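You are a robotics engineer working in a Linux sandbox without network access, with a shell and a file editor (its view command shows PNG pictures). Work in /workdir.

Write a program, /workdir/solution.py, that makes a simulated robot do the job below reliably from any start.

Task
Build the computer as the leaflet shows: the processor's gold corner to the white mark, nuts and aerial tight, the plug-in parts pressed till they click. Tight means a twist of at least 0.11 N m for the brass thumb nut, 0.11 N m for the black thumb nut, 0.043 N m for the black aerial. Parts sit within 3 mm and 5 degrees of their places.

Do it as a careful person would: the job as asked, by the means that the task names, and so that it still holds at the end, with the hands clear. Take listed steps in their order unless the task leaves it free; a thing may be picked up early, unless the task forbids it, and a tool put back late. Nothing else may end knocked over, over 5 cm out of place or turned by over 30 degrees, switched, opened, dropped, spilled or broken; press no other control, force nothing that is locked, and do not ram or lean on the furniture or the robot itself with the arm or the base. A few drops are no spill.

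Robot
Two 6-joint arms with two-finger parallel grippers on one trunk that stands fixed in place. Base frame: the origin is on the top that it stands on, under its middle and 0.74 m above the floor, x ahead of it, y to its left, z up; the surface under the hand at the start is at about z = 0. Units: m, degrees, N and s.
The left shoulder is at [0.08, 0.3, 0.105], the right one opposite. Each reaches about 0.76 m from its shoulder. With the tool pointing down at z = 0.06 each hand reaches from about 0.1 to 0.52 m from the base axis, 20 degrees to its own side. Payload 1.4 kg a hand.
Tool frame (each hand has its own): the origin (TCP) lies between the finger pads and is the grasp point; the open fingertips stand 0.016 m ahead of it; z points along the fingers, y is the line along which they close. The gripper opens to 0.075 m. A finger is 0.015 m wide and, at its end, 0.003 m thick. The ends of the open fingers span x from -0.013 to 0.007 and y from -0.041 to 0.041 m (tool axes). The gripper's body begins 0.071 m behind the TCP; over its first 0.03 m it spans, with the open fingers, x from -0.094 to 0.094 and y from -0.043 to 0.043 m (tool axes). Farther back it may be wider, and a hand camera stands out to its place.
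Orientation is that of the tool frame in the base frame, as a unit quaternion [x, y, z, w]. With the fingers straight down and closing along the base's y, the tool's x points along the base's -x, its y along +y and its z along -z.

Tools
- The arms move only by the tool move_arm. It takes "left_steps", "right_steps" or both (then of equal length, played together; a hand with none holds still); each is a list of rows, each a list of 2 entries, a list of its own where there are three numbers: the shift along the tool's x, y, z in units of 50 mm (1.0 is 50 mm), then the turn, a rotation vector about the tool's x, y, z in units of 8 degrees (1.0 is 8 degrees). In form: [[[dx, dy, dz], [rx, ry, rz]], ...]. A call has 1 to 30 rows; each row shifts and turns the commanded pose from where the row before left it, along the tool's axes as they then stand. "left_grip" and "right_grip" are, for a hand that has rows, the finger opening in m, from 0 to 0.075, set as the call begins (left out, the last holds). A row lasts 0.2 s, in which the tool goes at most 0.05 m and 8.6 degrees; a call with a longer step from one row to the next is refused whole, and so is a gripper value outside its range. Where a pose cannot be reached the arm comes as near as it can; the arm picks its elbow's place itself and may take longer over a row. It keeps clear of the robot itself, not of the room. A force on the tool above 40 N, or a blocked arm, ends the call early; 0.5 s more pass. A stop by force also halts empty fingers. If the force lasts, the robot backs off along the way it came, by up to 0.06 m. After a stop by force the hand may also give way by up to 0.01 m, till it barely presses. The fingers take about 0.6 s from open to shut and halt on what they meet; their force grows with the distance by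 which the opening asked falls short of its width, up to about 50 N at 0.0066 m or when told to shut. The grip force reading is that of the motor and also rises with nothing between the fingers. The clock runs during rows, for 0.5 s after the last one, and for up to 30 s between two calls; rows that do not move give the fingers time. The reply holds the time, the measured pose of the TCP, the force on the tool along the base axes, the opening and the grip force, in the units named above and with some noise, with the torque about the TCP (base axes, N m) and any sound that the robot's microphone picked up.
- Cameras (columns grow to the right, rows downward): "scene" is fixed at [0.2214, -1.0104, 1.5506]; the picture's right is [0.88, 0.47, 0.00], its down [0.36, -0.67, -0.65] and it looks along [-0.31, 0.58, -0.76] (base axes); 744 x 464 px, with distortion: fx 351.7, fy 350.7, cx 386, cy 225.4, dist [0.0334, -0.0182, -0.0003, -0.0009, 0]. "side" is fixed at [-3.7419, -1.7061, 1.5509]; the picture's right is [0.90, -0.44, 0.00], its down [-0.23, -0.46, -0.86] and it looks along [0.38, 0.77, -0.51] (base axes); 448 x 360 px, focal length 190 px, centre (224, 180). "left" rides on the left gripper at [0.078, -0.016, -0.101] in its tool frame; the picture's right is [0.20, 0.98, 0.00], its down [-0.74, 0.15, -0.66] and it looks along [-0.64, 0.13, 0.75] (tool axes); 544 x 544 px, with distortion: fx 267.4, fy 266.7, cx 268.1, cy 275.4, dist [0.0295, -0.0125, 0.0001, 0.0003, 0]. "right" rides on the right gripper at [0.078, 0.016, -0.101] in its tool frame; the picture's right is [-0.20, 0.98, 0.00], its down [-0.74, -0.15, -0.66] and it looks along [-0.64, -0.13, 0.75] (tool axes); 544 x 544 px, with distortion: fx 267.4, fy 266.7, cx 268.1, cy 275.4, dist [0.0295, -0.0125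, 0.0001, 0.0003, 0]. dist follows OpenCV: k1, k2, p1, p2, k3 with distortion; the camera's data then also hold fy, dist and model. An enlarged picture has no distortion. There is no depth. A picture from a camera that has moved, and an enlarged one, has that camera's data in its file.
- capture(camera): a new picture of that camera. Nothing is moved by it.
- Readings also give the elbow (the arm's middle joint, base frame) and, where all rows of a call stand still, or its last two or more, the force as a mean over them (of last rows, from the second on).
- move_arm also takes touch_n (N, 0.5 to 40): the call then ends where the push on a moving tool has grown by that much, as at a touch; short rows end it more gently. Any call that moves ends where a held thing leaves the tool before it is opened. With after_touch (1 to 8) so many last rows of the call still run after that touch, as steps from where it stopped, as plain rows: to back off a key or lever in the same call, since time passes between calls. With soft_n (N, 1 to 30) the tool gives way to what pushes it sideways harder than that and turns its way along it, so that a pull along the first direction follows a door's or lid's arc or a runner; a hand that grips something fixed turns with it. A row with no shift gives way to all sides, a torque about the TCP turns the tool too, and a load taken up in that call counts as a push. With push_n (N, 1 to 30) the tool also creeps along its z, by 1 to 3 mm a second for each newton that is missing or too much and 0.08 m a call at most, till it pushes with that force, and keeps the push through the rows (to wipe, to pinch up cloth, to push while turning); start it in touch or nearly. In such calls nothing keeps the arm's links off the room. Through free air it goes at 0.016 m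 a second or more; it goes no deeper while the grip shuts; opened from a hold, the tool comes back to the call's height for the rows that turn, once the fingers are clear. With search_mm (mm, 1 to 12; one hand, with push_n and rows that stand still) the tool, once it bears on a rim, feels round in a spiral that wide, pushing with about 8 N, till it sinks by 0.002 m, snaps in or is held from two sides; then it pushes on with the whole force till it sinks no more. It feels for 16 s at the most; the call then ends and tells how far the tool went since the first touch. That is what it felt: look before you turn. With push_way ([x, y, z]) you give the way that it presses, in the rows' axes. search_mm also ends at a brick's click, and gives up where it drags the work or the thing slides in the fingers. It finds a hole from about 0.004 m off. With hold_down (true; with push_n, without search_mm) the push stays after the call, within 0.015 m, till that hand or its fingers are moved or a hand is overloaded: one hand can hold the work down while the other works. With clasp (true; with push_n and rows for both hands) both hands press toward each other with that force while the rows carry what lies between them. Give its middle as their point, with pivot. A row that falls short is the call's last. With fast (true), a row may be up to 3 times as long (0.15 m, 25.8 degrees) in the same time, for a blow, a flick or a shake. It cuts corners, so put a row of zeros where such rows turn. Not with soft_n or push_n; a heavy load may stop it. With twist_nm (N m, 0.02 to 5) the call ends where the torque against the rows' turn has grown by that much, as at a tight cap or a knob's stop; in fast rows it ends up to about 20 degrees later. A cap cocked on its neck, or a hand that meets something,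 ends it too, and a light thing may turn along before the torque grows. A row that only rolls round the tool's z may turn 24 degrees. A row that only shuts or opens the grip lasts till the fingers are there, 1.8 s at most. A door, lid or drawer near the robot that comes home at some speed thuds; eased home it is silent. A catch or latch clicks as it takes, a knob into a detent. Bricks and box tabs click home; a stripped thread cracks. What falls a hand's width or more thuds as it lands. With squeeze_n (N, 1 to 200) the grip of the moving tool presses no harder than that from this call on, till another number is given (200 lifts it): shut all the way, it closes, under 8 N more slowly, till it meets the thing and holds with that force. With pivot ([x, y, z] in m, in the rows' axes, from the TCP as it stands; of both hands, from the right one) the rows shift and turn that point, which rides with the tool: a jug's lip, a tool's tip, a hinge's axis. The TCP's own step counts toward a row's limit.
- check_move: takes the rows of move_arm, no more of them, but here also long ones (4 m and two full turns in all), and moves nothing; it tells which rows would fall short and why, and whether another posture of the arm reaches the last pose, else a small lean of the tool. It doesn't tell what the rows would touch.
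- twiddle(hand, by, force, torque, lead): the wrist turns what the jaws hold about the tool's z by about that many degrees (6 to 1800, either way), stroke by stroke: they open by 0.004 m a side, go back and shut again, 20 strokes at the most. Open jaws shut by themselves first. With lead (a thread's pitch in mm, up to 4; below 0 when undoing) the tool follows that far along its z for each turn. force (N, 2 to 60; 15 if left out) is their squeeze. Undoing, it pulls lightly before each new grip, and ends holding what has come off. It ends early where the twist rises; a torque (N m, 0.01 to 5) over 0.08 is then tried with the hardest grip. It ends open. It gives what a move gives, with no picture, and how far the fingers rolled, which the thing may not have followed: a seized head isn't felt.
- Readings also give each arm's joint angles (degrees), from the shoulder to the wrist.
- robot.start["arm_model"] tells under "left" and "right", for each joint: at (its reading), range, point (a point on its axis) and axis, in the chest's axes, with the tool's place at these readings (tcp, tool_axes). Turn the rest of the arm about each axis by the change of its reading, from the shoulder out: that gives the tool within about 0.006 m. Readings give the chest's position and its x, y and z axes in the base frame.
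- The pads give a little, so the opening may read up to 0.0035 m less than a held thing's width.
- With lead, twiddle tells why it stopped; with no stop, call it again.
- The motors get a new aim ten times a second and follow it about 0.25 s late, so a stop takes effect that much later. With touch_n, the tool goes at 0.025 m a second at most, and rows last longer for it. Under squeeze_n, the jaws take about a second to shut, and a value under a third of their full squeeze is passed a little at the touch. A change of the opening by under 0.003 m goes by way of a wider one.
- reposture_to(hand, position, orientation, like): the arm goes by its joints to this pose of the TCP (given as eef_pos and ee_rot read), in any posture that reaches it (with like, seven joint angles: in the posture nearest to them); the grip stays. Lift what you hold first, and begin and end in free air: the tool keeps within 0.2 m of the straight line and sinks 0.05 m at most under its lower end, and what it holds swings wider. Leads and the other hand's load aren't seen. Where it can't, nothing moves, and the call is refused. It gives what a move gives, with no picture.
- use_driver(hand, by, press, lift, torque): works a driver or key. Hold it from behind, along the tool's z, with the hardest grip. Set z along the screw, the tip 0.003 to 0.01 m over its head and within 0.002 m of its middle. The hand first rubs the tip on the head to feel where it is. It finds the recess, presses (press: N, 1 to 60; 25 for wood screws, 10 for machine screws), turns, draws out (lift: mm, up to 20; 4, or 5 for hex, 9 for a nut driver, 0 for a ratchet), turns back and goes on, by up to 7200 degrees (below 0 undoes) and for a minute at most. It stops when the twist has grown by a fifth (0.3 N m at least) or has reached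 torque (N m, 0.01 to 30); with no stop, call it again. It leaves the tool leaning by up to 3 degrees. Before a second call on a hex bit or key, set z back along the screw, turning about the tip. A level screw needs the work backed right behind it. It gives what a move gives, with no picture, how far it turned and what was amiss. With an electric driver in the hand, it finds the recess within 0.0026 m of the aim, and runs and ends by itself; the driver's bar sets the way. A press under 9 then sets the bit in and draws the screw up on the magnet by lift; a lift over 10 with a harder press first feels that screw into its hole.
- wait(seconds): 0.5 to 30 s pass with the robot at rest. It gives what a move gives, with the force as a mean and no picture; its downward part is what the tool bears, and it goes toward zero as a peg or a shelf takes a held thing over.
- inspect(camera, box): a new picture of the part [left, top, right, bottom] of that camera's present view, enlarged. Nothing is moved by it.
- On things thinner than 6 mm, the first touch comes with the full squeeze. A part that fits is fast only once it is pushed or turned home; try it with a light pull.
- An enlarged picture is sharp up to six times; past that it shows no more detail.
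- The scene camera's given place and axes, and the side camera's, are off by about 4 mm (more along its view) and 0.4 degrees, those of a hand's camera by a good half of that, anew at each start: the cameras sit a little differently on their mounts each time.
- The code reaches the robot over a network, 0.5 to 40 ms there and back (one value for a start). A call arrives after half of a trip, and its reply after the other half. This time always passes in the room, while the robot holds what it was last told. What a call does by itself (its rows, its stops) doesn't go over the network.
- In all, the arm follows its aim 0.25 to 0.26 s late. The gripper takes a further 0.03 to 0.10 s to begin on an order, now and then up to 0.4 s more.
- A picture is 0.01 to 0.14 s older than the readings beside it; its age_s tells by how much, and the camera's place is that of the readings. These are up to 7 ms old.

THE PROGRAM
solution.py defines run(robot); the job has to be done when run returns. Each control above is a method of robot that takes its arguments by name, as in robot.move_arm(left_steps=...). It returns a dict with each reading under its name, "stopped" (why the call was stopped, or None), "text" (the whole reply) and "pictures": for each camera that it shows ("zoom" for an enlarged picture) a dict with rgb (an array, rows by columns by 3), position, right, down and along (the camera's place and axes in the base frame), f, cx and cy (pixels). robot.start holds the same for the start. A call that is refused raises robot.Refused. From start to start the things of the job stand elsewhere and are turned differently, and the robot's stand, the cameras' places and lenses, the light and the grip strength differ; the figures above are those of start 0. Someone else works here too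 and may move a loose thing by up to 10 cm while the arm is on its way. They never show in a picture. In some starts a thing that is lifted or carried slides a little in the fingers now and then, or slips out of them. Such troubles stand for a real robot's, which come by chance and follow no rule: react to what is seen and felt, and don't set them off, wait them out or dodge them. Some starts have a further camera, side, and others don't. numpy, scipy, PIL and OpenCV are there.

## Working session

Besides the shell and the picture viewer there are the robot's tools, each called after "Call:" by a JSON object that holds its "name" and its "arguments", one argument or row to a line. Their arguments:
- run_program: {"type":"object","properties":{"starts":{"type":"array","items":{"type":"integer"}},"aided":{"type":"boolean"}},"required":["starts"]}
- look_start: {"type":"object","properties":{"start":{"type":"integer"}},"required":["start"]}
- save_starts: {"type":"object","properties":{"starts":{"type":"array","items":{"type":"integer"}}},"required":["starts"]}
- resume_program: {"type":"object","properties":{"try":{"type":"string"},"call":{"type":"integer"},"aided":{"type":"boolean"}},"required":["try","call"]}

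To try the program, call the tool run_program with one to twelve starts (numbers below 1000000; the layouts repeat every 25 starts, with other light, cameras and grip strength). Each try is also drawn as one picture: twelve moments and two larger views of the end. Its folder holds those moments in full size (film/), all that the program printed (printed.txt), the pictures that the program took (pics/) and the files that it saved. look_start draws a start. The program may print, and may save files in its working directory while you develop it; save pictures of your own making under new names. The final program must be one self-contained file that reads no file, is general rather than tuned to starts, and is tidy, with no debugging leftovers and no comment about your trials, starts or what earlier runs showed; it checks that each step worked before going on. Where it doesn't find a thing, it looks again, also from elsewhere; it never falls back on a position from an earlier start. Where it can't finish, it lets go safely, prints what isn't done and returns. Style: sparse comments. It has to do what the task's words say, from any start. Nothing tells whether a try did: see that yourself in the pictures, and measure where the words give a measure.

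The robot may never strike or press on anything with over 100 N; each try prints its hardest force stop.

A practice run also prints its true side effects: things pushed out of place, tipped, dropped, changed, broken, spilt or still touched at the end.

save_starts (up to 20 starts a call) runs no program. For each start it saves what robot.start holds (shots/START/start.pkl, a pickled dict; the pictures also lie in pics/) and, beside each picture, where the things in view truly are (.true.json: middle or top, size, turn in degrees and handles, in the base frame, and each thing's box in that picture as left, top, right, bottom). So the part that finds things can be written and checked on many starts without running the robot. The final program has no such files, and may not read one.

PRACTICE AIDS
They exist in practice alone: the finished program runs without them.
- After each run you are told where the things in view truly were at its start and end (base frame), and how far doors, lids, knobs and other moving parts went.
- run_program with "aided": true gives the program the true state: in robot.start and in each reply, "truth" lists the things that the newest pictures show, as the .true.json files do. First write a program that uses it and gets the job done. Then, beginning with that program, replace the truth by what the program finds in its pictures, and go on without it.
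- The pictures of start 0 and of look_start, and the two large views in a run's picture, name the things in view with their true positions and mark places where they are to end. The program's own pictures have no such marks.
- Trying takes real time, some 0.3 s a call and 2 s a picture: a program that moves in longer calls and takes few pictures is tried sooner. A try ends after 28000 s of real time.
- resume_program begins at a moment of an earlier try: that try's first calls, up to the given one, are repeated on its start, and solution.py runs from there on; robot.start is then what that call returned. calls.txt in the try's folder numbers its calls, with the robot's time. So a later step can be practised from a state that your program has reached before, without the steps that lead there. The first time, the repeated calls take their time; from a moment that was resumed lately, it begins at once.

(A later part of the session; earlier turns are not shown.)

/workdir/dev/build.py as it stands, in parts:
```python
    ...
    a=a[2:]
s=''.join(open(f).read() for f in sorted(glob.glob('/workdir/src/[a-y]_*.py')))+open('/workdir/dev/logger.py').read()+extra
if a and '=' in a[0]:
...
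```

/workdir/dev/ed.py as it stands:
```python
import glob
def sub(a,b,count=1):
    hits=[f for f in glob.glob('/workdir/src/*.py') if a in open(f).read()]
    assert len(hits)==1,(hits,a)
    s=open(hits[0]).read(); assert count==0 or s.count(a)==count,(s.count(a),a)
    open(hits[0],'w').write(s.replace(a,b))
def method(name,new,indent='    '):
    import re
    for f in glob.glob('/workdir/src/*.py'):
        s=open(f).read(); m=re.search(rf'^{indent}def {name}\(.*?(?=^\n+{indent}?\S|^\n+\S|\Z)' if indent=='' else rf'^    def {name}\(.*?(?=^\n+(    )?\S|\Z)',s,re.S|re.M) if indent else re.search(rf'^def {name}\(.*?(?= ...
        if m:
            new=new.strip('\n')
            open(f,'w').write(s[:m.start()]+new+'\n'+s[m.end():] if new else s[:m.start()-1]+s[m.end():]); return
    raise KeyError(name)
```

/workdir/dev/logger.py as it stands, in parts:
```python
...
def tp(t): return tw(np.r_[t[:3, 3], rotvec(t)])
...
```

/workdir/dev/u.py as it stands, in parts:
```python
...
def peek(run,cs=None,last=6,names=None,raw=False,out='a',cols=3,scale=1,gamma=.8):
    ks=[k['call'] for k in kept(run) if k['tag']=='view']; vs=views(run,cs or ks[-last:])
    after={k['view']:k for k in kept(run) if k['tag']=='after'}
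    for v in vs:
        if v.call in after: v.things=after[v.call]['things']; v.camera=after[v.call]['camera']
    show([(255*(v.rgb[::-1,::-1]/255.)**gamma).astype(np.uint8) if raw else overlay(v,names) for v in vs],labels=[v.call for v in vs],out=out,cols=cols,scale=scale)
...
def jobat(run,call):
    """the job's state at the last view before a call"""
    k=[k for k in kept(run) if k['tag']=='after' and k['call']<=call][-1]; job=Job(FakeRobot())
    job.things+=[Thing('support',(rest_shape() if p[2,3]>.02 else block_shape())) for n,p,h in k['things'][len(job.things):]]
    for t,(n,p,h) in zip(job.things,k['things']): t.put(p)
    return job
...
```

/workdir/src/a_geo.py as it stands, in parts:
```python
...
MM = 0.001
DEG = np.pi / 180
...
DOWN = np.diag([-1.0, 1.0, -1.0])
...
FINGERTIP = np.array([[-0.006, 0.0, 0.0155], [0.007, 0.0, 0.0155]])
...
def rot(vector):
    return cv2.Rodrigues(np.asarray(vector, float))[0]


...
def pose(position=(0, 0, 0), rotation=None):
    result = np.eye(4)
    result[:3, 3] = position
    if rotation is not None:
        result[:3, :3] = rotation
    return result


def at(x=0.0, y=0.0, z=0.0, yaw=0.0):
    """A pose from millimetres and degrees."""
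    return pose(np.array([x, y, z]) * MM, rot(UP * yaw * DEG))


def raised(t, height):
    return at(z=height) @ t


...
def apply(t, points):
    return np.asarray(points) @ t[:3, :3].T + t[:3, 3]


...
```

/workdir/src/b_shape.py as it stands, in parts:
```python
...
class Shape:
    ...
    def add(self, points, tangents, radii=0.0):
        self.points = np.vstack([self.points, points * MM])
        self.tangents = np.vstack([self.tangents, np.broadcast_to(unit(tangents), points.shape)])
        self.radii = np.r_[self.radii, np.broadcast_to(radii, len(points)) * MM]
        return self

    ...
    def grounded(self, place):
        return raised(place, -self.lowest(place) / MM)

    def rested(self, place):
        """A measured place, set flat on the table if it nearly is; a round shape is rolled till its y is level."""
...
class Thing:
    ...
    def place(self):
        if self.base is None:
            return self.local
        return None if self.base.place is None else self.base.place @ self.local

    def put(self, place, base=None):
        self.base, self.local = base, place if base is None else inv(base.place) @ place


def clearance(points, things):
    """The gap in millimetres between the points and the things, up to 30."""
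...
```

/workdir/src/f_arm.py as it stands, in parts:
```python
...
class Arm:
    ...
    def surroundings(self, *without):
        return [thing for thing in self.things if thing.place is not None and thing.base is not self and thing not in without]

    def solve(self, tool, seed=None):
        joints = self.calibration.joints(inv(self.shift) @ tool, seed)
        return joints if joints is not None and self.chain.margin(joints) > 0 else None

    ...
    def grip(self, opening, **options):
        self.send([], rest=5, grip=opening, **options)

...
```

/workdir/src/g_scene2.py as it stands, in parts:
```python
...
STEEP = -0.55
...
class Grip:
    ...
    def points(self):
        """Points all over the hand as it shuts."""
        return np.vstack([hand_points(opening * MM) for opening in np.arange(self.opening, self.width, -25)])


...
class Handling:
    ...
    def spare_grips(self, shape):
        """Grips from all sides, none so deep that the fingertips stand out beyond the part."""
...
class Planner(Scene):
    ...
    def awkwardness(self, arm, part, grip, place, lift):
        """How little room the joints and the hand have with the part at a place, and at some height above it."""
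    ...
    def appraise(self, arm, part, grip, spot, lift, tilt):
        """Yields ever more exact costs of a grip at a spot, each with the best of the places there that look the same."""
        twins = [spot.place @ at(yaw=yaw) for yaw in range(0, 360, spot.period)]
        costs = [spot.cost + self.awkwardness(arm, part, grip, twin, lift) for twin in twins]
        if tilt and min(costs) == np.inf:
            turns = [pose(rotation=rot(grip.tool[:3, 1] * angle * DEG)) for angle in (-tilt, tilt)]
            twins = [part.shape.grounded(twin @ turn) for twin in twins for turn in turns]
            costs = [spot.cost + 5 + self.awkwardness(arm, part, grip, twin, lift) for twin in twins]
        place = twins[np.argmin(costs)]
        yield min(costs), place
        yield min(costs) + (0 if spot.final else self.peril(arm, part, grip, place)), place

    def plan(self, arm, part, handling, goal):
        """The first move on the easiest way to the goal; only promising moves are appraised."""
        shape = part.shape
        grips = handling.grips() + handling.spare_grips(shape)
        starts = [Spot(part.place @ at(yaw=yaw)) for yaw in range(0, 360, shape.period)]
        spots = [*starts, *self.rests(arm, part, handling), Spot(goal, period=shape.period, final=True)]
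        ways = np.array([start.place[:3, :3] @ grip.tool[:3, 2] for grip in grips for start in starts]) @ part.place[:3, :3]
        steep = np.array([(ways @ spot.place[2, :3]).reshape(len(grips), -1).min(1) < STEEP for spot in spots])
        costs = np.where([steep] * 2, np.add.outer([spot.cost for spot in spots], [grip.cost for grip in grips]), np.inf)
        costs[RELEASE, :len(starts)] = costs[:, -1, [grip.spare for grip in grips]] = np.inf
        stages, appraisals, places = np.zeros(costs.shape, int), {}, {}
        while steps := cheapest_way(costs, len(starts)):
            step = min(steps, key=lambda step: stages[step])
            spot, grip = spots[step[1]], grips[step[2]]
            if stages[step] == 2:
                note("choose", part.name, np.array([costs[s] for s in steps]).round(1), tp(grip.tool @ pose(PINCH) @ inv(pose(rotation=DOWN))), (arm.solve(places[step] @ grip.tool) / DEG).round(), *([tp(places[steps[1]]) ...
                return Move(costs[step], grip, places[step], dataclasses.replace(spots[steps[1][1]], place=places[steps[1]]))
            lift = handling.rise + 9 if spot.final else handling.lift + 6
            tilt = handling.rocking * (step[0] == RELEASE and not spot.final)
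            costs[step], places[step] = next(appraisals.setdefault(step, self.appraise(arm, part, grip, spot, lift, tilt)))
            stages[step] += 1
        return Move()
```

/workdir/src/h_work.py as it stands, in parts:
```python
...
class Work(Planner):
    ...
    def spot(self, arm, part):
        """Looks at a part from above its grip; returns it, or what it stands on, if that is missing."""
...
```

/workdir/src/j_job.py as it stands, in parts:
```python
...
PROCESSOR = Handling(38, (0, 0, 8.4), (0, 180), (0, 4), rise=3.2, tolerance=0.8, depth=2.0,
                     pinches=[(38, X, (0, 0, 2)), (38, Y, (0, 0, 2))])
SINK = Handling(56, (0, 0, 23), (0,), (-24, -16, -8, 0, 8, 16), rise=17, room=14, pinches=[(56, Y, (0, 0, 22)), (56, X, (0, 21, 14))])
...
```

Call:
{"name": "run_program", "arguments": {
  "starts": [207,212,213,214,215,216,217,218,219,220,221,222],
  "aided": true
}}

```text
start 207: the program ran to its end; ended at 2352 s after 1572 calls; force stops 0; side effects: none; picture: runs/040_start207/film.png
truly, at the start (base frame, m): main board middle [0.397, 0.277, 0.05], turned -88.0 degrees; processor middle [0.429, 0.43, 0.018], turned 9.0 degrees; heat sink middle [0.187, 0.233, 0.02], turned 30.0 degrees; power supply middle [0.232, -0.231, 0.023], turned 6.0 degrees; memory stick middle [0.398, -0.232, 0.025], turned -73.0 degrees; disk drive middle [0.492, -0.311, 0.058], turned -73.0 degrees; black thumb nut middle [0.279, -0.398, 0.008], turned -110.0 degrees; memory stick middle [0.409, -0.266, 0.025], turned -73.0 degrees; disk drive middle [0.452, -0.324, 0.058], turned -73.0 degrees; network card middle [0.406, -0.337, 0.039], turned -73.0 degrees; orange boot stick middle [0.36, -0.325, 0.034], turned -73.0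 degrees; black aerial middle [0.375, -0.373, 0.058], turned -73.0 degrees; parts stand middle [0.418, -0.295, 0.013], turned -73.0 degrees; pink block middle [0.429, 0.43, 0.008], turned -81.0 degrees; leaflet middle [0.613, 0.07, 0.133], turned -88.0 degrees; computer frame middle [0.35, 0.0, 0.016], turned -90.0 degrees
truly, at the end (base frame, m): main board middle [0.35, 0.055, 0.046], turned -90.0 degrees; heat sink middle [0.351, 0.083, 0.048], turned -91.0 degrees; power supply middle [0.391, -0.099, 0.032], turned -90.0 degrees; brass thumb nut middle [0.273, 0.132, 0.027], turned -24.0 degrees; black thumb nut middle [0.307, 0.083, 0.068], turned -43.0 degrees; disk drive middle [0.27, -0.098, 0.059], turned -89.0 degrees; brass thumb nut middle [0.427, -0.022, 0.027], turned -55.0 degrees; black thumb nut middle [0.393, 0.083, 0.068], turned -169.0 degrees; memory stick middle [0.354, 0.0, 0.037], turned -90.0 degrees; disk drive middle [0.308, -0.098, 0.059], turned -90.0 degrees; cooling fan middle [0.351, 0.083, 0.069], turned 180.0 degrees; network card middle [0.268, 0.062, 0.051], turned -90.0 degrees; orange boot stick middle [0.421, 0.085, 0.069], turned -90.0 degrees; black aerial middle [0.422, 0.053, 0.098], turned 5.0 degrees; pink block middle [0.429, 0.429, 0.008], turned -81.0 degrees; board rest middle [0.397, 0.277, 0.011], turned -88.0 degrees
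Trying again, as the black nut slipped out of the fingers.
Trying again, as the black nut slipped out of the fingers.
The disk has clicked in, but looks a little off its place.
The computer is built.

start 212: the program ran to its end; ended at 1757 s after 1283 calls; force stops 0; side effects: none; picture: runs/040_start212/film.png
truly, at the start (base frame, m): main board middle [0.42, 0.273, 0.05], turned -96.0 degrees; processor middle [0.322, 0.465, 0.018], turned 4.0 degrees; heat sink middle [0.187, 0.239, 0.02], turned 2.0 degrees; power supply middle [0.197, -0.159, 0.023], turned -6.0 degrees; memory stick middle [0.415, -0.226, 0.025], turned -83.0 degrees; disk drive middle [0.493, -0.321, 0.058], turned -83.0 degrees; black thumb nut middle [0.29, -0.287, 0.008], turned -82.0 degrees; memory stick middle [0.419, -0.261, 0.025], turned -83.0 degrees; disk drive middle [0.451, -0.326, 0.058], turned -83.0 degrees; cooling fan middle [0.271, 0.386, 0.008], turned -95.0 degrees; network card middle [0.404, -0.331, 0.039], turned -83.0 degrees; orange boot stick middle [0.361, -0.311, 0.034], turned -83.0 degrees; black aerial middle [0.367, -0.36, 0.058], turned -83.0 degrees; board rest middle [0.42, 0.273, 0.011], turned -96.0 degrees; parts stand middle [0.423, -0.291, 0.013], turned -83.0 degrees; pink block middle [0.322, 0.465, 0.008], turned -86.0 degrees
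truly, at the end (base frame, m): main board middle [0.349, 0.055, 0.046], turned -90.0 degrees; heat sink middle [0.35, 0.083, 0.048], turned 89.0 degrees; power supply middle [0.392, -0.098, 0.032], turned -90.0 degrees; brass thumb nut middle [0.427, -0.022, 0.027], turned 59.0 degrees; black thumb nut middle [0.306, 0.083, 0.068], turned -22.0 degrees; memory stick middle [0.353, 0.025, 0.037], turned -90.0 degrees; disk drive middle [0.27, -0.098, 0.059], turned -90.0 degrees; brass thumb nut middle [0.272, 0.132, 0.027], turned 21.0 degrees; black thumb nut middle [0.392, 0.083, 0.068], turned -157.0 degrees; memory stick middle [0.353, 0.0, 0.037], turned -90.0 degrees; disk drive middle [0.308, -0.098, 0.059], turned -90.0 degrees; cooling fan middle [0.35, 0.083, 0.069], turned 180.0 degrees; network card middle [0.267, 0.062, 0.051], turned -90.0 degrees; orange boot stick middle [0.422, 0.085, 0.069], turned -89.0 degrees; black aerial middle [0.421, 0.053, 0.098], turned -40.0 degrees; pink block middle [0.321, 0.465, 0.008], turned -86.0 degrees
Trying again, as the processor slipped out of the fingers.
The computer is built.

start 213: the program ran to its end; ended at 1568 s after 1104 calls; force stops 0; side effects: none; picture: runs/040_start213/film.png
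truly, at the start (base frame, m): main board middle [0.424, 0.255, 0.05], turned -92.0 degrees; processor middle [0.375, 0.437, 0.018], turned -9.0 degrees; heat sink middle [0.152, 0.133, 0.02], turned 2.0 degrees; power supply middle [0.199, -0.226, 0.023], turned 26.0 degrees; memory stick middle [0.397, -0.236, 0.025], turned -73.0 degrees; disk drive middle [0.49, -0.317, 0.058], turned -73.0 degrees; black thumb nut middle [0.374, -0.449, 0.008], turned -61.0 degrees; memory stick middle [0.407, -0.271, 0.025], turned -73.0 degrees; disk drive middle [0.45, -0.329, 0.058], turned -73.0 degrees; cooling fan middle [0.283, 0.269, 0.008], turned -94.0 degrees; network card middle [0.404, -0.342, 0.039], turned -73.0 degrees; orange boot stick middle [0.358, -0.33, 0.034], turned -73.0 degrees; black aerial middle [0.373, -0.378, 0.058], turned -73.0 degrees; parts stand middle [0.416, -0.3, 0.013], turned -73.0 degrees; pink block middle [0.375, 0.437, 0.008], turned -99.0 degrees; computer frame middle [0.35, 0.0, 0.016], turned -90.0 degrees
truly, at the end (base frame, m): main board middle [0.35, 0.056, 0.046], turned -90.0 degrees; heat sink middle [0.351, 0.084, 0.048], turned 90.0 degrees; power supply middle [0.393, -0.098, 0.032], turned -90.0 degrees; brass thumb nut middle [0.427, -0.022, 0.027], turned 106.0 degrees; black thumb nut middle [0.307, 0.084, 0.068], turned -111.0 degrees; memory stick middle [0.354, 0.026, 0.037], turned -90.0 degrees; brass thumb nut middle [0.273, 0.132, 0.027], turned -83.0 degrees; black thumb nut middle [0.393, 0.084, 0.068], turned -85.0 degrees; memory stick middle [0.354, 0.001, 0.037], turned -90.0 degrees; cooling fan middle [0.351, 0.084, 0.069], turned -90.0 degrees; network card middle [0.268, 0.062, 0.051],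 turned -90.0 degrees; orange boot stick middle [0.421, 0.086, 0.07], turned -90.0 degrees; black aerial middle [0.422, 0.054, 0.098], turned -25.0 degrees; pink block middle [0.375, 0.437, 0.008], turned -99.0 degrees; parts stand middle [0.413, -0.299, 0.013], turned -73.0 degrees; board rest middle [0.424, 0.254, 0.011], turned -92.0 degrees
Trying again, as the disk slipped out of the fingers.
The computer is built.

start 214: the program ran to its end; ended at 1680 s after 1221 calls; force stops 0; side effects: none; picture: runs/040_start214/film.png
truly, at the start (base frame, m): main board middle [0.416, 0.276, 0.05], turned -98.0 degrees; processor middle [0.325, 0.447, 0.018], turned -36.0 degrees; heat sink middle [0.129, 0.119, 0.02], turned -30.0 degrees; memory stick middle [0.451, -0.258, 0.025], turned -100.0 degrees; disk drive middle [0.498, -0.372, 0.058], turned -100.0 degrees; black thumb nut middle [0.279, -0.354, 0.008], turned -117.0 degrees; memory stick middle [0.444, -0.294, 0.025], turned -100.0 degrees; disk drive middle [0.457, -0.365, 0.058], turned -100.0 degrees; cooling fan middle [0.219, 0.326, 0.008], turned -127.0 degrees; network card middle [0.41, -0.356, 0.039], turned -100.0 degrees; orange boot stick middle [0.374, -0.324, 0.034], turned -100.0 degrees; black aerial middle [0.366, -0.374, 0.058], turned -100.0 degrees; board rest middle [0.416, 0.276, 0.011], turned -98.0 degrees; parts stand middle [0.439, -0.323, 0.013], turned -100.0 degrees; pink block middle [0.325, 0.447, 0.008], turned -126.0 degrees; computer frame middle [0.35, 0.0, 0.016], turned -90.0 degrees
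truly, at the end (base frame, m): main board middle [0.35, 0.055, 0.046], turned -90.0 degrees; heat sink middle [0.351, 0.084, 0.048], turned 90.0 degrees; power supply middle [0.391, -0.099, 0.032], turned -90.0 degrees; brass thumb nut middle [0.427, -0.022, 0.027], turned 134.0 degrees; black thumb nut middle [0.307, 0.083, 0.068], turned -39.0 degrees; disk drive middle [0.27, -0.098, 0.059], turned -90.0 degrees; brass thumb nut middle [0.273, 0.132, 0.027], turned -85.0 degrees; black thumb nut middle [0.393, 0.083, 0.068], turned 160.0 degrees; disk drive middle [0.308, -0.098, 0.059], turned -90.0 degrees; cooling fan middle [0.351, 0.084, 0.069], turned 180.0 degrees; network card middle [0.268, 0.062, 0.051], turned -90.0 degrees; orange boot stick middle [0.422, 0.085, 0.069], turned -90.0 degrees; black aerial middle [0.422, 0.053, 0.098], turned -56.0 degrees; parts stand middle [0.436, -0.323, 0.013], turned -100.0 degrees; board rest middle [0.416, 0.276, 0.011], turned -98.0 degrees
The computer is built.

start 215: the program ran to its end; ended at 1792 s after 1280 calls; force stops 0; side effects: none; picture: runs/040_start215/film.png
truly, at the start (base frame, m): main board middle [0.426, 0.278, 0.05], turned -98.0 degrees; processor middle [0.419, 0.46, 0.018], turned 10.0 degrees; power supply middle [0.153, -0.156, 0.023], turned 5.0 degrees; memory stick middle [0.42, -0.24, 0.025], turned -98.0 degrees; disk drive middle [0.47, -0.353, 0.058], turned -98.0 degrees; memory stick middle [0.414, -0.276, 0.025], turned -98.0 degrees; disk drive middle [0.428, -0.347, 0.058], turned -98.0 degrees; cooling fan middle [0.257, 0.371, 0.008], turned -64.0 degrees; network card middle [0.381, -0.339, 0.039], turned -98.0 degrees; orange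 boot stick middle [0.345, -0.308, 0.034], turned -98.0 degrees; black aerial middle [0.338, -0.358, 0.058], turned -98.0 degrees; board rest middle [0.426, 0.278, 0.011], turned -98.0 degrees; parts stand middle [0.41, -0.306, 0.013], turned -98.0 degrees; pink block middle [0.419, 0.46, 0.008], turned -80.0 degrees; computer frame middle [0.35, 0.0, 0.016], turned -90.0 degrees; masking tape middle [0.66, 0.5, 0.013], turned -90.0 degrees
truly, at the end (base frame, m): main board middle [0.349, 0.055, 0.046], turned -90.0 degrees; heat sink middle [0.35, 0.083, 0.048], turned 90.0 degrees; power supply middle [0.391, -0.099, 0.032], turned -90.0 degrees; brass thumb nut middle [0.273, 0.132, 0.027], turned -132.0 degrees; black thumb nut middle [0.392, 0.083, 0.068], turned -156.0 degrees; memory stick middle [0.353, 0.025, 0.037], turned -90.0 degrees; disk drive middle [0.27, -0.098, 0.059], turned -90.0 degrees; brass thumb nut middle [0.427, -0.022, 0.027], turned 156.0 degrees; black thumb nut middle [0.306, 0.083, 0.068], turned 28.0 degrees; disk drive middle [0.308, -0.098, 0.059], turned -90.0 degrees; cooling fan middle [0.35, 0.083, 0.069], turned -90.0 degrees; network card middle [0.267, 0.062, 0.051], turned -90.0 degrees; orange boot stick middle [0.421, 0.085, 0.069], turned -89.0 degrees; black aerial middle [0.421, 0.053, 0.098], turned 5.0 degrees; pink block middle [0.419, 0.46, 0.008], turned -80.0 degrees; parts stand middle [0.409, -0.305, 0.013], turned -98.0 degrees
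The computer is built.

start 216: the program ran to its end; ended at 1596 s after 1100 calls; force stops 0; side effects: none; picture: runs/040_start216/film.png
truly, at the start (base frame, m): main board middle [0.404, 0.273, 0.05], turned -85.0 degrees; processor middle [0.362, 0.448, 0.018], turned -18.0 degrees; heat sink middle [0.177, 0.153, 0.02], turned -29.0 degrees; power supply middle [0.155, -0.099, 0.023], turned -3.0 degrees; memory stick middle [0.41, -0.212, 0.025], turned -86.0 degrees; disk drive middle [0.483, -0.311, 0.058], turned -86.0 degrees; memory stick middle [0.413, -0.248, 0.025], turned -86.0 degrees; disk drive middle [0.441, -0.314, 0.058], turned -86.0 degrees; cooling fan middle [0.224, 0.36, 0.008], turned -81.0 degrees; network card middle [0.394, -0.316, 0.039], turned -86.0 degrees; orange boot stick middle [0.352, -0.294, 0.034], turned -86.0 degrees; black aerial middle [0.355, -0.344, 0.058], turned -86.0 degrees; parts stand middle [0.415, -0.278, 0.013], turned -86.0 degrees; pink block middle [0.362, 0.448, 0.008], turned -108.0 degrees; computer frame middle [0.35, 0.0, 0.016], turned -90.0 degrees; leaflet middle [0.646, 0.056, 0.133], turned -86.0 degrees
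truly, at the end (base frame, m): main board middle [0.35, 0.054, 0.046], turned -90.0 degrees; heat sink middle [0.351, 0.083, 0.048], turned 90.0 degrees; power supply middle [0.393, -0.098, 0.032], turned -90.0 degrees; brass thumb nut middle [0.273, 0.132, 0.027], turned -19.0 degrees; black thumb nut middle [0.307, 0.082, 0.068], turned -53.0 degrees; memory stick middle [0.354, 0.024, 0.037], turned -90.0 degrees; disk drive middle [0.27, -0.098, 0.059], turned -90.0 degrees; brass thumb nut middle [0.427, -0.022, 0.027], turned -106.0 degrees; black thumb nut middle [0.393, 0.083, 0.068], turned -23.0 degrees; memory stick middle [0.354, -0.001, 0.037], turned -90.0 degrees; disk drive middle [0.308, -0.098, 0.059], turned -90.0 degrees; cooling fan middle [0.351, 0.083, 0.069], turned -180.0 degrees; network card middle [0.268, 0.061, 0.051], turned -90.0 degrees; orange boot stick middle [0.422, 0.085, 0.069], turned -89.0 degrees; black aerial middle [0.422, 0.053, 0.098], turned -10.0 degrees; board rest middle [0.404, 0.273, 0.011], turned -85.0 degrees
The computer is built.

start 217: the program ran to its end; ended at 1614 s after 1136 calls; force stops 0; side effects: none; picture: runs/040_start217/film.png
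truly, at the start (base frame, m): main board middle [0.434, 0.28, 0.05], turned -89.0 degrees; processor middle [0.384, 0.434, 0.018], turned 11.0 degrees; heat sink middle [0.254, 0.235, 0.02], turned 22.0 degrees; power supply middle [0.183, -0.151, 0.023], turned 29.0 degrees; memory stick middle [0.417, -0.233, 0.025], turned -98.0 degrees; disk drive middle [0.469, -0.345, 0.058], turned -98.0 degrees; black thumb nut middle [0.278, -0.356, 0.008], turned -59.0 degrees; memory stick middle [0.413, -0.269, 0.025], turned -98.0 degrees; disk drive middle [0.427, -0.339, 0.058], turned -98.0 degrees; cooling fan middle [0.248, 0.351, 0.008], turned -97.0 degrees; network card middle [0.38, -0.332, 0.039], turned -98.0 degrees; orange boot stick middle [0.344, -0.302, 0.034], turned -98.0 degrees; black aerial middle [0.337, -0.351, 0.058], turned -98.0 degrees; board rest middle [0.434, 0.28, 0.011], turned -89.0 degrees; parts stand middle [0.409, -0.298, 0.013], turned -98.0 degrees; pink block middle [0.384, 0.434, 0.008], turned -79.0 degrees
truly, at the end (base frame, m): main board middle [0.35, 0.055, 0.046], turned -90.0 degrees; heat sink middle [0.351, 0.083, 0.048], turned 90.0 degrees; power supply middle [0.392, -0.099, 0.032], turned -90.0 degrees; brass thumb nut middle [0.273, 0.132, 0.027], turned -148.0 degrees; black thumb nut middle [0.307, 0.083, 0.068], turned 123.0 degrees; disk drive middle [0.27, -0.098, 0.059], turned -90.0 degrees; brass thumb nut middle [0.427, -0.022, 0.027], turned 90.0 degrees; black thumb nut middle [0.393, 0.083, 0.068], turned -14.0 degrees; disk drive middle [0.308, -0.098, 0.059], turned -90.0 degrees; cooling fan middle [0.351, 0.083, 0.069], turned -90.0 degrees; network card middle [0.268, 0.061, 0.051], turned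 -90.0 degrees; orange boot stick middle [0.422, 0.085, 0.069], turned -90.0 degrees; black aerial middle [0.422, 0.053, 0.098], turned 20.0 degrees; pink block middle [0.384, 0.434, 0.008], turned -79.0 degrees; parts stand middle [0.409, -0.299, 0.013], turned -98.0 degrees; board rest middle [0.434, 0.28, 0.011], turned -89.0 degrees
The computer is built.

start 218: the program ran to its end; ended at 887 s after 494 calls; force stops 0; side effects: none; picture: runs/040_start218/film.png
truly, at the start (base frame, m): main board middle [0.424, 0.261, 0.05], turned -91.0 degrees; processor middle [0.339, 0.463, 0.018], turned -11.0 degrees; heat sink middle [0.168, 0.206, 0.02], turned -16.0 degrees; power supply middle [0.188, -0.176, 0.023], turned 5.0 degrees; memory stick middle [0.434, -0.21, 0.025], turned -97.0 degrees; disk drive middle [0.486, -0.322, 0.058], turned -97.0 degrees; brass thumb nut middle [0.347, -0.422, 0.008], turned -63.0 degrees; memory stick middle [0.429, -0.246, 0.025], turned -97.0 degrees; disk drive middle [0.445, -0.316, 0.058], turned -97.0 degrees; network card middle [0.397, -0.309, 0.039], turned -97.0 degrees; orange boot stick middle [0.361, -0.28, 0.034], turned -97.0 degrees; black aerial middle [0.354, -0.329, 0.058], turned -97.0 degrees; parts stand middle [0.426, -0.276, 0.013], turned -97.0 degrees; board rest middle [0.424, 0.261, 0.011], turned -91.0 degrees; pink block middle [0.339, 0.463, 0.008], turned -101.0 degrees; computer frame middle [0.35, 0.0, 0.016], turned -90.0 degrees
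truly, at the end (base frame, m): main board middle [0.35, 0.054, 0.046], turned -90.0 degrees; processor middle [0.349, 0.41, 0.002], turned 163.0 degrees; heat sink middle [0.168, 0.206, 0.02], turned -16.0 degrees; power supply middle [0.188, -0.176, 0.023], turned 5.0 degrees; memory stick middle [0.434, -0.21, 0.025], turned -97.0 degrees; disk drive middle [0.486, -0.322, 0.058], turned -97.0 degrees; brass thumb nut middle [0.273, 0.132, 0.027], turned 0.0 degrees; black thumb nut middle [0.239, -0.368, 0.008], turned -69.0 degrees; memory stick middle [0.429, -0.246, 0.025], turned -97.0 degrees; disk drive middle [0.445, -0.316, 0.058], turned -97.0 degrees; cooling fan middle [0.217, 0.334, 0.008], turned -98.0 degrees; network card middle [0.397, -0.309, 0.039], turned -97.0 degrees; orange boot stick middle [0.361, -0.28, 0.034], turned -97.0 degrees; black aerial middle [0.354, -0.329, 0.058], turned -97.0 degrees; pink block middle [0.339, 0.463, 0.008], turned -101.0 degrees; board rest middle [0.424, 0.261, 0.011], turned -91.0 degrees
Trying again, as the processor slipped out of the fingers.
Trying again, as there is no way to grip the processor.
Trying again, as there is no way to grip the processor.
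Trying again, as there is no way to grip the processor.
Stopped, as there is no way to grip the processor. Not done: processor, heat sink, far black nut, near black nut, tightening the far black nut, power supply, fan, first memory stick, second memory stick, first disk, second disk, network card, boot stick, aerial.

start 219: the program ran to its end; ended at 1647 s after 1155 calls; force stops 0; side effects: none; picture: runs/040_start219/film.png
truly, at the start (base frame, m): main board middle [0.424, 0.266, 0.05], turned -91.0 degrees; processor middle [0.453, 0.452, 0.018], turned 37.0 degrees; power supply middle [0.136, -0.131, 0.023], turned 19.0 degrees; memory stick middle [0.426, -0.217, 0.025], turned -100.0 degrees; disk drive middle [0.473, -0.33, 0.058], turned -100.0 degrees; memory stick middle [0.42, -0.252, 0.025], turned -100.0 degrees; disk drive middle [0.432, -0.323, 0.058], turned -100.0 degrees; cooling fan middle [0.267, 0.329, 0.008], turned -82.0 degrees; network card middle [0.385, -0.314, 0.039], turned -100.0 degrees; orange boot stick middle [0.35, -0.282, 0.034], turned -100.0 degrees; black aerial middle [0.341, -0.332, 0.058], turned -100.0 degrees; board rest middle [0.424, 0.266, 0.011], turned -91.0 degrees; parts stand middle [0.415, -0.282, 0.013], turned -100.0 degrees; pink block middle [0.453, 0.452, 0.008], turned -53.0 degrees; computer frame middle [0.35, 0.0, 0.016], turned -90.0 degrees; masking tape middle [0.66, 0.5, 0.013], turned -90.0 degrees
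truly, at the end (base frame, m): main board middle [0.351, 0.054, 0.046], turned -90.0 degrees; heat sink middle [0.351, 0.083, 0.048], turned 89.0 degrees; power supply middle [0.392, -0.098, 0.032], turned -90.0 degrees; brass thumb nut middle [0.427, -0.022, 0.027], turned -125.0 degrees; black thumb nut middle [0.394, 0.082, 0.068], turned -172.0 degrees; memory stick middle [0.355, 0.024, 0.037], turned -90.0 degrees; brass thumb nut middle [0.273, 0.132, 0.027], turned -119.0 degrees; black thumb nut middle [0.308, 0.082, 0.068], turned 7.0 degrees; disk drive middle [0.308, -0.098, 0.059], turned -90.0 degrees; cooling fan middle [0.351, 0.083, 0.069], turned -90.0 degrees; network card middle [0.268, 0.061, 0.051], turned -90.0 degrees; orange boot stick middle [0.423, 0.084, 0.069], turned -89.0 degrees; black aerial middle [0.423, 0.052, 0.098], turned -25.0 degrees; pink block middle [0.453, 0.452, 0.008], turned -53.0 degrees; parts stand middle [0.414, -0.282, 0.013], turned -100.0 degrees; board rest middle [0.424, 0.266, 0.011], turned -91.0 degrees
The computer is built.

start 220: the program ran to its end; ended at 1704 s after 1174 calls; force stops 0; side effects: none; picture: runs/040_start220/film.png
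truly, at the start (base frame, m): main board middle [0.425, 0.266, 0.05], turned -87.0 degrees; processor middle [0.395, 0.455, 0.018], turned -9.0 degrees; heat sink middle [0.277, 0.257, 0.02], turned -7.0 degrees; power supply middle [0.158, -0.211, 0.023], turned 12.0 degrees; memory stick middle [0.419, -0.23, 0.025], turned -100.0 degrees; disk drive middle [0.467, -0.343, 0.058], turned -100.0 degrees; memory stick middle [0.413, -0.265, 0.025], turned -100.0 degrees; disk drive middle [0.425, -0.336, 0.058], turned -100.0 degrees; cooling fan middle [0.192, 0.387, 0.008], turned -77.0 degrees; network card middle [0.378, -0.327, 0.039], turned -100.0 degrees; orange boot stick middle [0.343, -0.296, 0.034], turned -100.0 degrees; black aerial middle [0.334, -0.345, 0.058], turned -100.0 degrees; parts stand middle [0.408, -0.295, 0.013], turned -100.0 degrees; board rest middle [0.425, 0.266, 0.011], turned -87.0 degrees; pink block middle [0.395, 0.455, 0.008], turned -99.0 degrees; leaflet middle [0.637, 0.118, 0.133], turned -89.0 degrees
truly, at the end (base frame, m): main board middle [0.35, 0.055, 0.046], turned -90.0 degrees; heat sink middle [0.351, 0.084, 0.048], turned 90.0 degrees; power supply middle [0.392, -0.098, 0.032], turned -90.0 degrees; brass thumb nut middle [0.427, -0.022, 0.027], turned -93.0 degrees; black thumb nut middle [0.393, 0.083, 0.068], turned 151.0 degrees; disk drive middle [0.27, -0.098, 0.059], turned -89.0 degrees; brass thumb nut middle [0.272, 0.132, 0.027], turned -136.0 degrees; black thumb nut middle [0.307, 0.083, 0.068], turned -156.0 degrees; disk drive middle [0.308, -0.098, 0.059], turned -90.0 degrees; cooling fan middle [0.351, 0.084, 0.069], turned 0.0 degrees; network card middle [0.267, 0.062, 0.051], turned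 -90.0 degrees; orange boot stick middle [0.422, 0.085, 0.069], turned -90.0 degrees; black aerial middle [0.422, 0.053, 0.098], turned 4.0 degrees; pink block middle [0.395, 0.455, 0.008], turned -99.0 degrees; parts stand middle [0.406, -0.295, 0.013], turned -100.0 degrees; board rest middle [0.425, 0.266, 0.011], turned -87.0 degrees
The computer is built.

start 221: the program ran to its end; ended at 1599 s after 1123 calls; force stops 0; side effects: none; picture: runs/040_start221/film.png
truly, at the start (base frame, m): main board middle [0.427, 0.265, 0.05], turned -88.0 degrees; processor middle [0.454, 0.456, 0.018], turned -28.0 degrees; power supply middle [0.191, -0.107, 0.023], turned -1.0 degrees; black thumb nut middle [0.303, -0.29, 0.008], turned -63.0 degrees; memory stick middle [0.433, -0.255, 0.025], turned -87.0 degrees; disk drive middle [0.504, -0.355, 0.058], turned -87.0 degrees; memory stick middle [0.435, -0.291, 0.025], turned -87.0 degrees; disk drive middle [0.463, -0.357, 0.058], turned -87.0 degrees; cooling fan middle [0.187, 0.377, 0.008], turned -88.0 degrees; network card middle [0.415, -0.359, 0.039], turned -87.0 degrees; orange boot stick middle [0.373, -0.336, 0.034], turned -87.0 degrees; black aerial middle [0.376, -0.386, 0.058], turned -87.0 degrees; board rest middle [0.427, 0.265, 0.011], turned -88.0 degrees; parts stand middle [0.436, -0.321, 0.013], turned -87.0 degrees; pink block middle [0.454, 0.456, 0.008], turned -118.0 degrees; computer frame middle [0.35, 0.0, 0.016], turned -90.0 degrees
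truly, at the end (base frame, m): main board middle [0.35, 0.055, 0.046], turned -90.0 degrees; heat sink middle [0.351, 0.084, 0.048], turned 89.0 degrees; power supply middle [0.392, -0.099, 0.032], turned -90.0 degrees; brass thumb nut middle [0.427, -0.022, 0.027], turned 61.0 degrees; black thumb nut middle [0.393, 0.083, 0.068], turned -109.0 degrees; disk drive middle [0.27, -0.098, 0.059], turned -90.0 degrees; brass thumb nut middle [0.273, 0.132, 0.027], turned -136.0 degrees; black thumb nut middle [0.307, 0.083, 0.068], turned 2.0 degrees; disk drive middle [0.308, -0.098, 0.059], turned -90.0 degrees; cooling fan middle [0.351, 0.084, 0.069], turned 180.0 degrees; network card middle [0.267, 0.062, 0.051], turned -90.0 degrees; orange boot stick middle [0.422, 0.085, 0.07], turned -89.0 degrees; black aerial middle [0.422, 0.053, 0.098], turned -10.0 degrees; parts stand middle [0.434, -0.321, 0.013], turned -87.0 degrees; pink block middle [0.454, 0.456, 0.008], turned -118.0 degrees; board rest middle [0.427, 0.265, 0.011], turned -88.0 degrees
The computer is built.

start 222: the program ran to its end; ended at 1561 s after 1090 calls; force stops 0; side effects: none; picture: runs/040_start222/film.png
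truly, at the start (base frame, m): main board middle [0.437, 0.274, 0.05], turned -86.0 degrees; processor middle [0.306, 0.467, 0.018], turned 11.0 degrees; power supply middle [0.189, -0.244, 0.023], turned -24.0 degrees; memory stick middle [0.427, -0.21, 0.025], turned -97.0 degrees; disk drive middle [0.479, -0.321, 0.058], turned -97.0 degrees; memory stick middle [0.422, -0.245, 0.025], turned -97.0 degrees; disk drive middle [0.437, -0.316, 0.058], turned -97.0 degrees; cooling fan middle [0.255, 0.36, 0.008], turned -99.0 degrees; network card middle [0.39, -0.309, 0.039], turned -97.0 degrees; orange boot stick middle [0.353, -0.279, 0.034], turned -97.0 degrees; black aerial middle [0.347, -0.328, 0.058], turned -97.0 degrees; board rest middle [0.437, 0.274, 0.011], turned -86.0 degrees; parts stand middle [0.418, -0.275, 0.013], turned -97.0 degrees; pink block middle [0.306, 0.467, 0.008], turned -79.0 degrees; computer frame middle [0.35, 0.0, 0.016], turned -90.0 degrees; leaflet middle [0.661, -0.08, 0.133], turned -91.0 degrees
truly, at the end (base frame, m): main board middle [0.349, 0.056, 0.046], turned -90.0 degrees; heat sink middle [0.35, 0.084, 0.048], turned 90.0 degrees; power supply middle [0.392, -0.098, 0.032], turned -90.0 degrees; brass thumb nut middle [0.273, 0.132, 0.027], turned 21.0 degrees; black thumb nut middle [0.392, 0.084, 0.068], turned -163.0 degrees; disk drive middle [0.27, -0.098, 0.059], turned -90.0 degrees; brass thumb nut middle [0.427, -0.022, 0.027], turned 149.0 degrees; black thumb nut middle [0.306, 0.084, 0.068], turned -23.0 degrees; memory stick middle [0.353, 0.001, 0.037], turned -90.0 degrees; disk drive middle [0.308, -0.098, 0.059], turned -90.0 degrees; cooling fan middle [0.35, 0.084, 0.069], turned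 -90.0 degrees; network card middle [0.266, 0.063, 0.051], turned -90.0 degrees; orange boot stick middle [0.421, 0.086, 0.069], turned -89.0 degrees; black aerial middle [0.421, 0.054, 0.098], turned 4.0 degrees; parts stand middle [0.415, -0.275, 0.013], turned -98.0 degrees; board rest middle [0.437, 0.274, 0.011], turned -86.0 degrees
The computer is built.
```

```bash
cd /workdir; W=170 dev/lg 040_start218 processor | grep -v "settle\|press" | head -40; for r in 207 212 213; do grep "RETRY\|examine\|ROOM" -A1 runs/040_start$r/log.txt | grep -v "^--" | cut -c1-130; done;  ./py <<'E'
peek('040_start218',last=4,cols=4,scale=.6,names=['processor'])
E
```

```text
[362] ===== processor 603.6
[366] choose processor (0.5 2.9) (0 0 8.4 0 0 0) (-34 22 99 62 91 47) 6 2
[370] spot processor 0.96 0.67 (1.2 -2.36 -1.95 0.01 0.15 -0.22)
[376] shut 36.0 (0.36 -0.85 0.21 -0.01 -0.2 0.13)
[380] >> move_arm 626.4 stopped in row 9 (left hand): the held thing left the tool; the commanded pose is now the measured one heard: thud
[381] RETRY the processor slipped out of the fingers 
[396] find processor 0.85 465 (343.75 407.87 7.03 166.46 -23.75 2.03)
[408] examine processor 0.68 349 (343.82 409.84 6.64 175.45 -25.34 2.03)
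[408] TRUE  (349 410 2) yaw 163.0 tilt 180 (0 4) 
[408] RETRY there is no way to grip the processor 
[423] find processor 0.92 358 (343.87 408.93 5.49 138.98 103.33 -0.79)
[435] examine processor 0.68 348 (344.13 409.96 5.55 176.05 -25.39 1.85)
[435] TRUE  (349 410 2) yaw 163.0 tilt 180 (0 4) 
[435] RETRY there is no way to grip the processor 
[450] find processor 0.9 352 (343.84 409.28 5.47 140.86 105.64 -1.66)
[462] examine processor 0.69 322 (344.1 410.3 5.41 -142.9 -108.11 -0.49)
[462] TRUE  (349 410 2) yaw 163.0 tilt 180 (0 4) 
[462] RETRY there is no way to grip the processor 
[477] find processor 0.88 466 (342.95 408.58 5.08 162.24 -23.01 0.21)
[489] examine processor 0.71 325 (343.71 410.03 6.42 -143.26 -108.25 0.24)
[489] TRUE  (349 410 2) yaw 163.0 tilt 180 (0 4) 
[489] RETRY there is no way to grip the processor 
[492] STOPPED Traceback (most recent call last):
  File "solution.py", line 2090, in run
    job.perform(*step)
    ~~~~~~~~~~~^^^^^^^
  File "solution.py", line 2069, in perform
    return (self.screw if handling.turns else self.mount)(arm, part, handling, *where)
           ~~~~~~~~~~~~~~~~~~~~~~~~~~~~~~~~~~~~~~~~~~~~~~^^^^^^^^^^^^^^^^^^^^^^^^^^^^^
  File "solution.py", line 1833, in mount
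    goal = self.pick(arm, part, handling, base.place @ seat)
  File "solution.py", line 1735, in pick
    raise Trouble(f"there is no way to grip the {part.name}")
<run_path>.Trouble: there is no way to grip the processor

[494] ===== end 886.9
[644] RETRY the black nut slipped out of the fingers 
[647] arcs [None, (117, -13), (127, -13), (127, -23), (127, -23)]
[671] examine black nut 0.7 833 (304.23 -287.8 11.73 -91.49 -7.59 27.17)
[671] TRUE  (303 -281 10) yaw -158.0 tilt 90 (-4 23) 
[709] examine black nut 0.7 836 (304.15 -287.86 11.74 -90.93 -10.49 24.47)
[709] TRUE  (303 -281 10) yaw -158.0 tilt 90 (-4 23) 
[741] RETRY the black nut slipped out of the fingers 
[744] arcs [None, (117, -13), (127, -13), (127, -23), (127, -23)]
[768] examine black nut 0.25 642 (297.04 -357.05 0.11 11.03 -12.41 18.66)
[768] find black nut
[792] examine black nut 0.24 604 (297.2 -359.08 -0.07 -16.99 -0.5 116.71)
[792] find black nut
[828] examine black nut 0.21 907 (516.73 -633.04 15.61 13.67 74.25 -143.54)
[828] find black nut 0.36 879 (499.89 -627.2 33.55 -133.77 -22.75 -9.6)
[865] examine black nut 0.15 833 (262.34 -630.8 8.49 62.92 -14.16 20.88)
[865] find black nut 0.39 645 (249.29 -611.19 19.39 32.8 -36.24 93.21)
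[890] examine black nut 0.7 838 (294.77 -367.7 11.51 -86.52 -38.22 -46.65)
[890] TRUE  (297 -360 10) yaw -6.0 tilt 90 (-4 23) 
[944] examine black nut 0.75 659 (220.43 -492.6 1.47 -0.46 0.15 -154.74)
[944] TRUE  (223 -494 8) yaw -44.0 tilt 0 (0 15) 
[435] RETRY the processor slipped out of the fingers 
[450] find processor 0.76 691 (370.32 469.68 2.55 9.04 8.19 94.64)
[462] examine processor 0.74 757 (370.03 470.96 1.45 5.58 5.49 94.49)
[462] TRUE  (363 468 5) yaw 5.0 tilt 9 (0 10) 
[866] RETRY the disk slipped out of the fingers 
[881] find disk 0.78 1339 (490.84 -319.98 16.53 -11.07 0.07 16.46)
[893] examine disk 0.91 1349 (491.23 -319.83 16.73 -10.81 0.03 16.45)
[893] TRUE  (489 -309 64) yaw -73.0 tilt 10 (9 120) 
```

View /workdir/tmp/a.png

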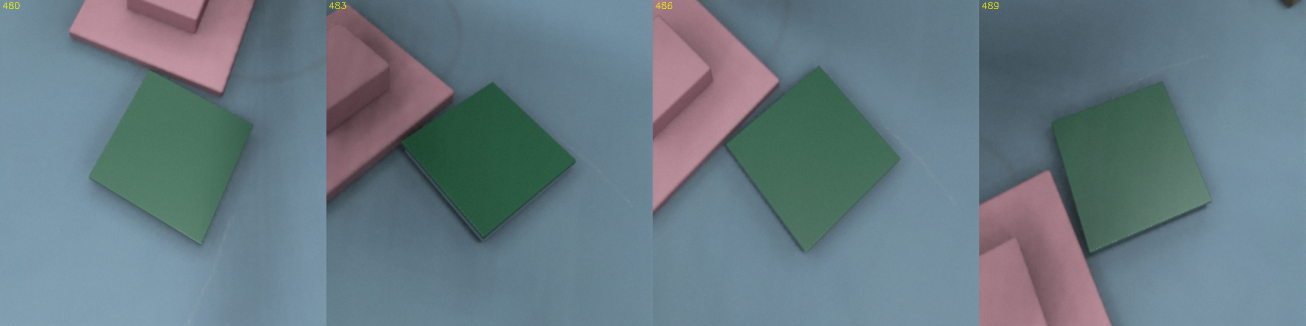

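```bash
cd /workdir; python - <<'E'
import sys; sys.path.insert(0,'/workdir/dev')
from ed import *
sub('''        steep = np.array([(ways @ spot.place[2, :3]).reshape(len(grips), -1).min(1) < STEEP for spot in spots])
        costs = np.where([steep] * 2, np.add.outer(''','''        slopes = np.array([(ways @ spot.place[2, :3]).reshape(len(grips), -1).min(1) for spot in spots])
        steep = [slopes < STEEP, slopes < np.cos(np.arccos(STEEP) - handling.rocking * DEG)]
        costs = np.where(steep, np.add.outer(''')
sub('''twins = [part.shape.grounded(twin @ turn) for twin in twins for turn in turns]''','''twins = [raised(part.shape.grounded(twin @ turn), tilt / 10) for twin in twins for turn in turns]''')
sub('''                     pinches=[(38, X, (0, 0, 2)), (38, Y, (0, 0, 2))])''','''                     rocking=78, pinches=[(38, axis, axis @ (x, 0, 2)) for axis in (X, Y) for x in (0, -12, 12)])''')
E
./py <<'E'
import time,u
job=jobat('040_start218',409); arm=job.left; part=job.processor
goal=job.board.place@at(0.2,28.3,5.4)
print(len(PROCESSOR.spare_grips(part.shape)))
for yaw in (-16,10,30,55):
    part.put(part.shape.grounded(at(344,400,0,yaw)@pose(rotation=DOWN))); t=time.time()
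    m=job.plan(arm,part,PROCESSOR,goal); print(yaw,m.cost,round(time.time()-t))
    if m.grip:
        P=m.grip.points[m.grip.points[:,2]<-.005]
        print('  clear',[round(apply(p@m.grip.tool,P)[:,2].min()/MM,1) for p in (m.start,m.end.place)],'tips',apply(m.start@m.grip.tool,FINGERTIP)[:,2]/MM, apply(m.grip.tool,FINGERTIP)/MM)
E
```

```text
336
choose processor [1.4, 12.2, 12.1, 6.8, 5.8, 2.8] [-0.0, -19.71, -6.56, 102.8, 102.8, -39.46] [-0.0, 1.0, 133.0, 33.0, 130.0, 69.0] [147.75, 534.17, 18.88, -77.6, -54.34, 54.34] 3762 6
-16 1.402240532280629 20
  clear [np.float64(16.5), np.float64(9.5)] tips [8.999 0.3  ] [[ -0.    -10.228  -4.999]
 [ -0.    -19.889   3.7  ]]
choose processor [2.1, 12.2, 12.1, 6.8, 5.8, 2.8] [-0.0, -19.71, -6.56, 102.8, 102.8, -39.46] [0.0, 16.0, 115.0, 59.0, 131.0, 104.0] [147.75, 534.17, 18.88, -77.6, -54.34, 54.34] 4797 6
10 2.0926230319227708 22
  clear [np.float64(16.5), np.float64(9.5)] tips [8.999 0.3  ] [[ -0.    -10.228  -4.999]
 [ -0.    -19.889   3.7  ]]
choose processor [2.4, 12.1, 12.2, 6.8, 6.4, 2.8] [19.71, 0.0, -6.56, 0.0, 138.0, 0.0] [-14.0, -18.0, 153.0, 5.0, 101.0, 12.0] [143.06, 535.88, 18.88, 116.4, -20.53, 116.4] 4768 6
30 2.3879039164633693 22
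  clear [np.float64(16.5), np.float64(9.5)] tips [8.999 0.3  ] [[10.228  0.    -4.999]
 [19.889  0.     3.7  ]]
choose processor [1.5, 12.1, 12.2, 6.8, 6.4, 2.8] [19.71, 0.0, -6.56, 0.0, 138.0, 0.0] [-4.0, -10.0, 144.0, 17.0, 121.0, 43.0] [143.06, 535.88, 18.88, 116.4, -20.53, 116.4] 3952 6
55 1.5415266097084064 19
  clear [np.float64(16.5), np.float64(9.5)] tips [8.999 0.3  ] [[10.228  0.    -4.999]
 [19.889  0.     3.7  ]]
```

```bash
cd /workdir; ./py <<'E'
import time,u
job=jobat('040_start218',409); arm=job.left; part=job.processor
goal=job.board.place@at(0.2,28.3,5.4)
H=dataclasses.replace(PROCESSOR,rocking=0,pinches=[(38, X, (0, 0, 2)), (38, Y, (0, 0, 2))])
print([tp(t.place) for t in job.things if t.name=='support'])
p=np.array([343.82,409.84,6.64,175.45,-25.34,2.03]); P0=part.shape.rested(pose(p[:3]*MM,rot(p[3:]*DEG))); print(tp(P0))
for P in (P0,at(0,-12)@P0):
    part.put(P); t=time.time()
    m=job.plan(arm,part,H,goal); print(m.cost,round(time.time()-t))
    for g in H.spare_grips(part.shape):
        T=P@g.tool
        if -.9<T[2,2]<STEEP:
            j=arm.solve(T)
            print('   ',T[:3,2].round(2),T[:3,1].round(1),round(float(job.awkwardness(arm,part,g,P,26)),1),j is not None,round(clearance(apply(T,g.points),arm.surroundings(part)),1)) if j is not None else 0
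E
sed -n '/^def block_shape/,/^$/p;/^def processor_shape/,/^$/p' src/c_things.py
```

```text
[array([421.52, 260.68,  24.33,  -0.06,  -0.37,  -0.81]), array([334.09, 461.88,  16.16,  -0.07,  -0.01,  79.82])]
[343.86 409.71   4.   178.15 -25.73   0.  ]
inf 2
    [-0.14 -0.48 -0.87] [-1.   0.3 -0. ] inf True -5.5
    [ 0.14  0.48 -0.87] [-1.   0.3 -0. ] 1.1 True 13.5
    [ 0.19  0.64 -0.74] [-1.   0.3 -0. ] 1.5 True 16.8
    [ 0.21  0.71 -0.67] [-1.   0.3 -0. ] inf True 18.5
    [ 0.21  0.71 -0.67] [ 1.  -0.3  0. ] inf True -2.2
    [ 0.19  0.64 -0.74] [ 1.  -0.3  0. ] inf True -3.9
    [ 0.14  0.48 -0.87] [ 1.  -0.3  0. ] 48.5 True -1.8
    [-0.48  0.14 -0.87] [ 0.3  1.  -0. ] inf True -6.6
    [ 0.48 -0.14 -0.87] [ 0.3  1.  -0. ] inf True -7.0
    [ 0.64 -0.19 -0.74] [ 0.3  1.  -0. ] inf True -6.9
    [ 0.71 -0.21 -0.67] [ 0.3  1.  -0. ] inf True -6.5
inf 3
    [-0.14 -0.48 -0.87] [-1.   0.3 -0. ] 40.7 True -1.3
    [ 0.14  0.48 -0.87] [-1.   0.3 -0. ] 0.9 True 25.2
    [ 0.19  0.64 -0.74] [-1.   0.3 -0. ] 1.4 True 25.2
    [ 0.21  0.71 -0.67] [-1.   0.3 -0. ] inf True 21.1
    [ 0.21  0.71 -0.67] [ 1.  -0.3  0. ] inf True -4.1
    [ 0.19  0.64 -0.74] [ 1.  -0.3  0. ] inf True -5.0
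    [ 0.14  0.48 -0.87] [ 1.  -0.3  0. ] 9.9 True 0.4
    [-0.48  0.14 -0.87] [ 0.3  1.  -0. ] inf True 4.3
    [ 0.48 -0.14 -0.87] [ 0.3  1.  -0. ] 4.0 True 1.5
    [ 0.64 -0.19 -0.74] [ 0.3  1.  -0. ] 9.7 True 0.4
    [ 0.71 -0.21 -0.67] [ 0.3  1.  -0. ] inf True 0.2
def block_shape():
    """What the processor lies on, in the processor's frame."""
    return Shape(3).box(0, 0, 56, 56, -16, -2)

def processor_shape():
    shape = Shape(1.2).rect(0, 0, 37.76, 37.76, 1).solid(0, 0, 37.76, 37.76, 0, 1).rect(0, 0, 35.55, 34.95, 4).solid(0, 0, 34.9, 34.9, 0, 4)
    shape.spacing = 0.6
    shape.tinted(GREY, GREEN).loop([(-2.6, 17.48, 4), (-17.78, 2.45, 4), (-17.78, 17.48, 4)])
    return shape.painted("warm", -13.5, 13.5, 5, 5, 4.1).painted("plain", 5, -5, 20, 20, 4.1)
```

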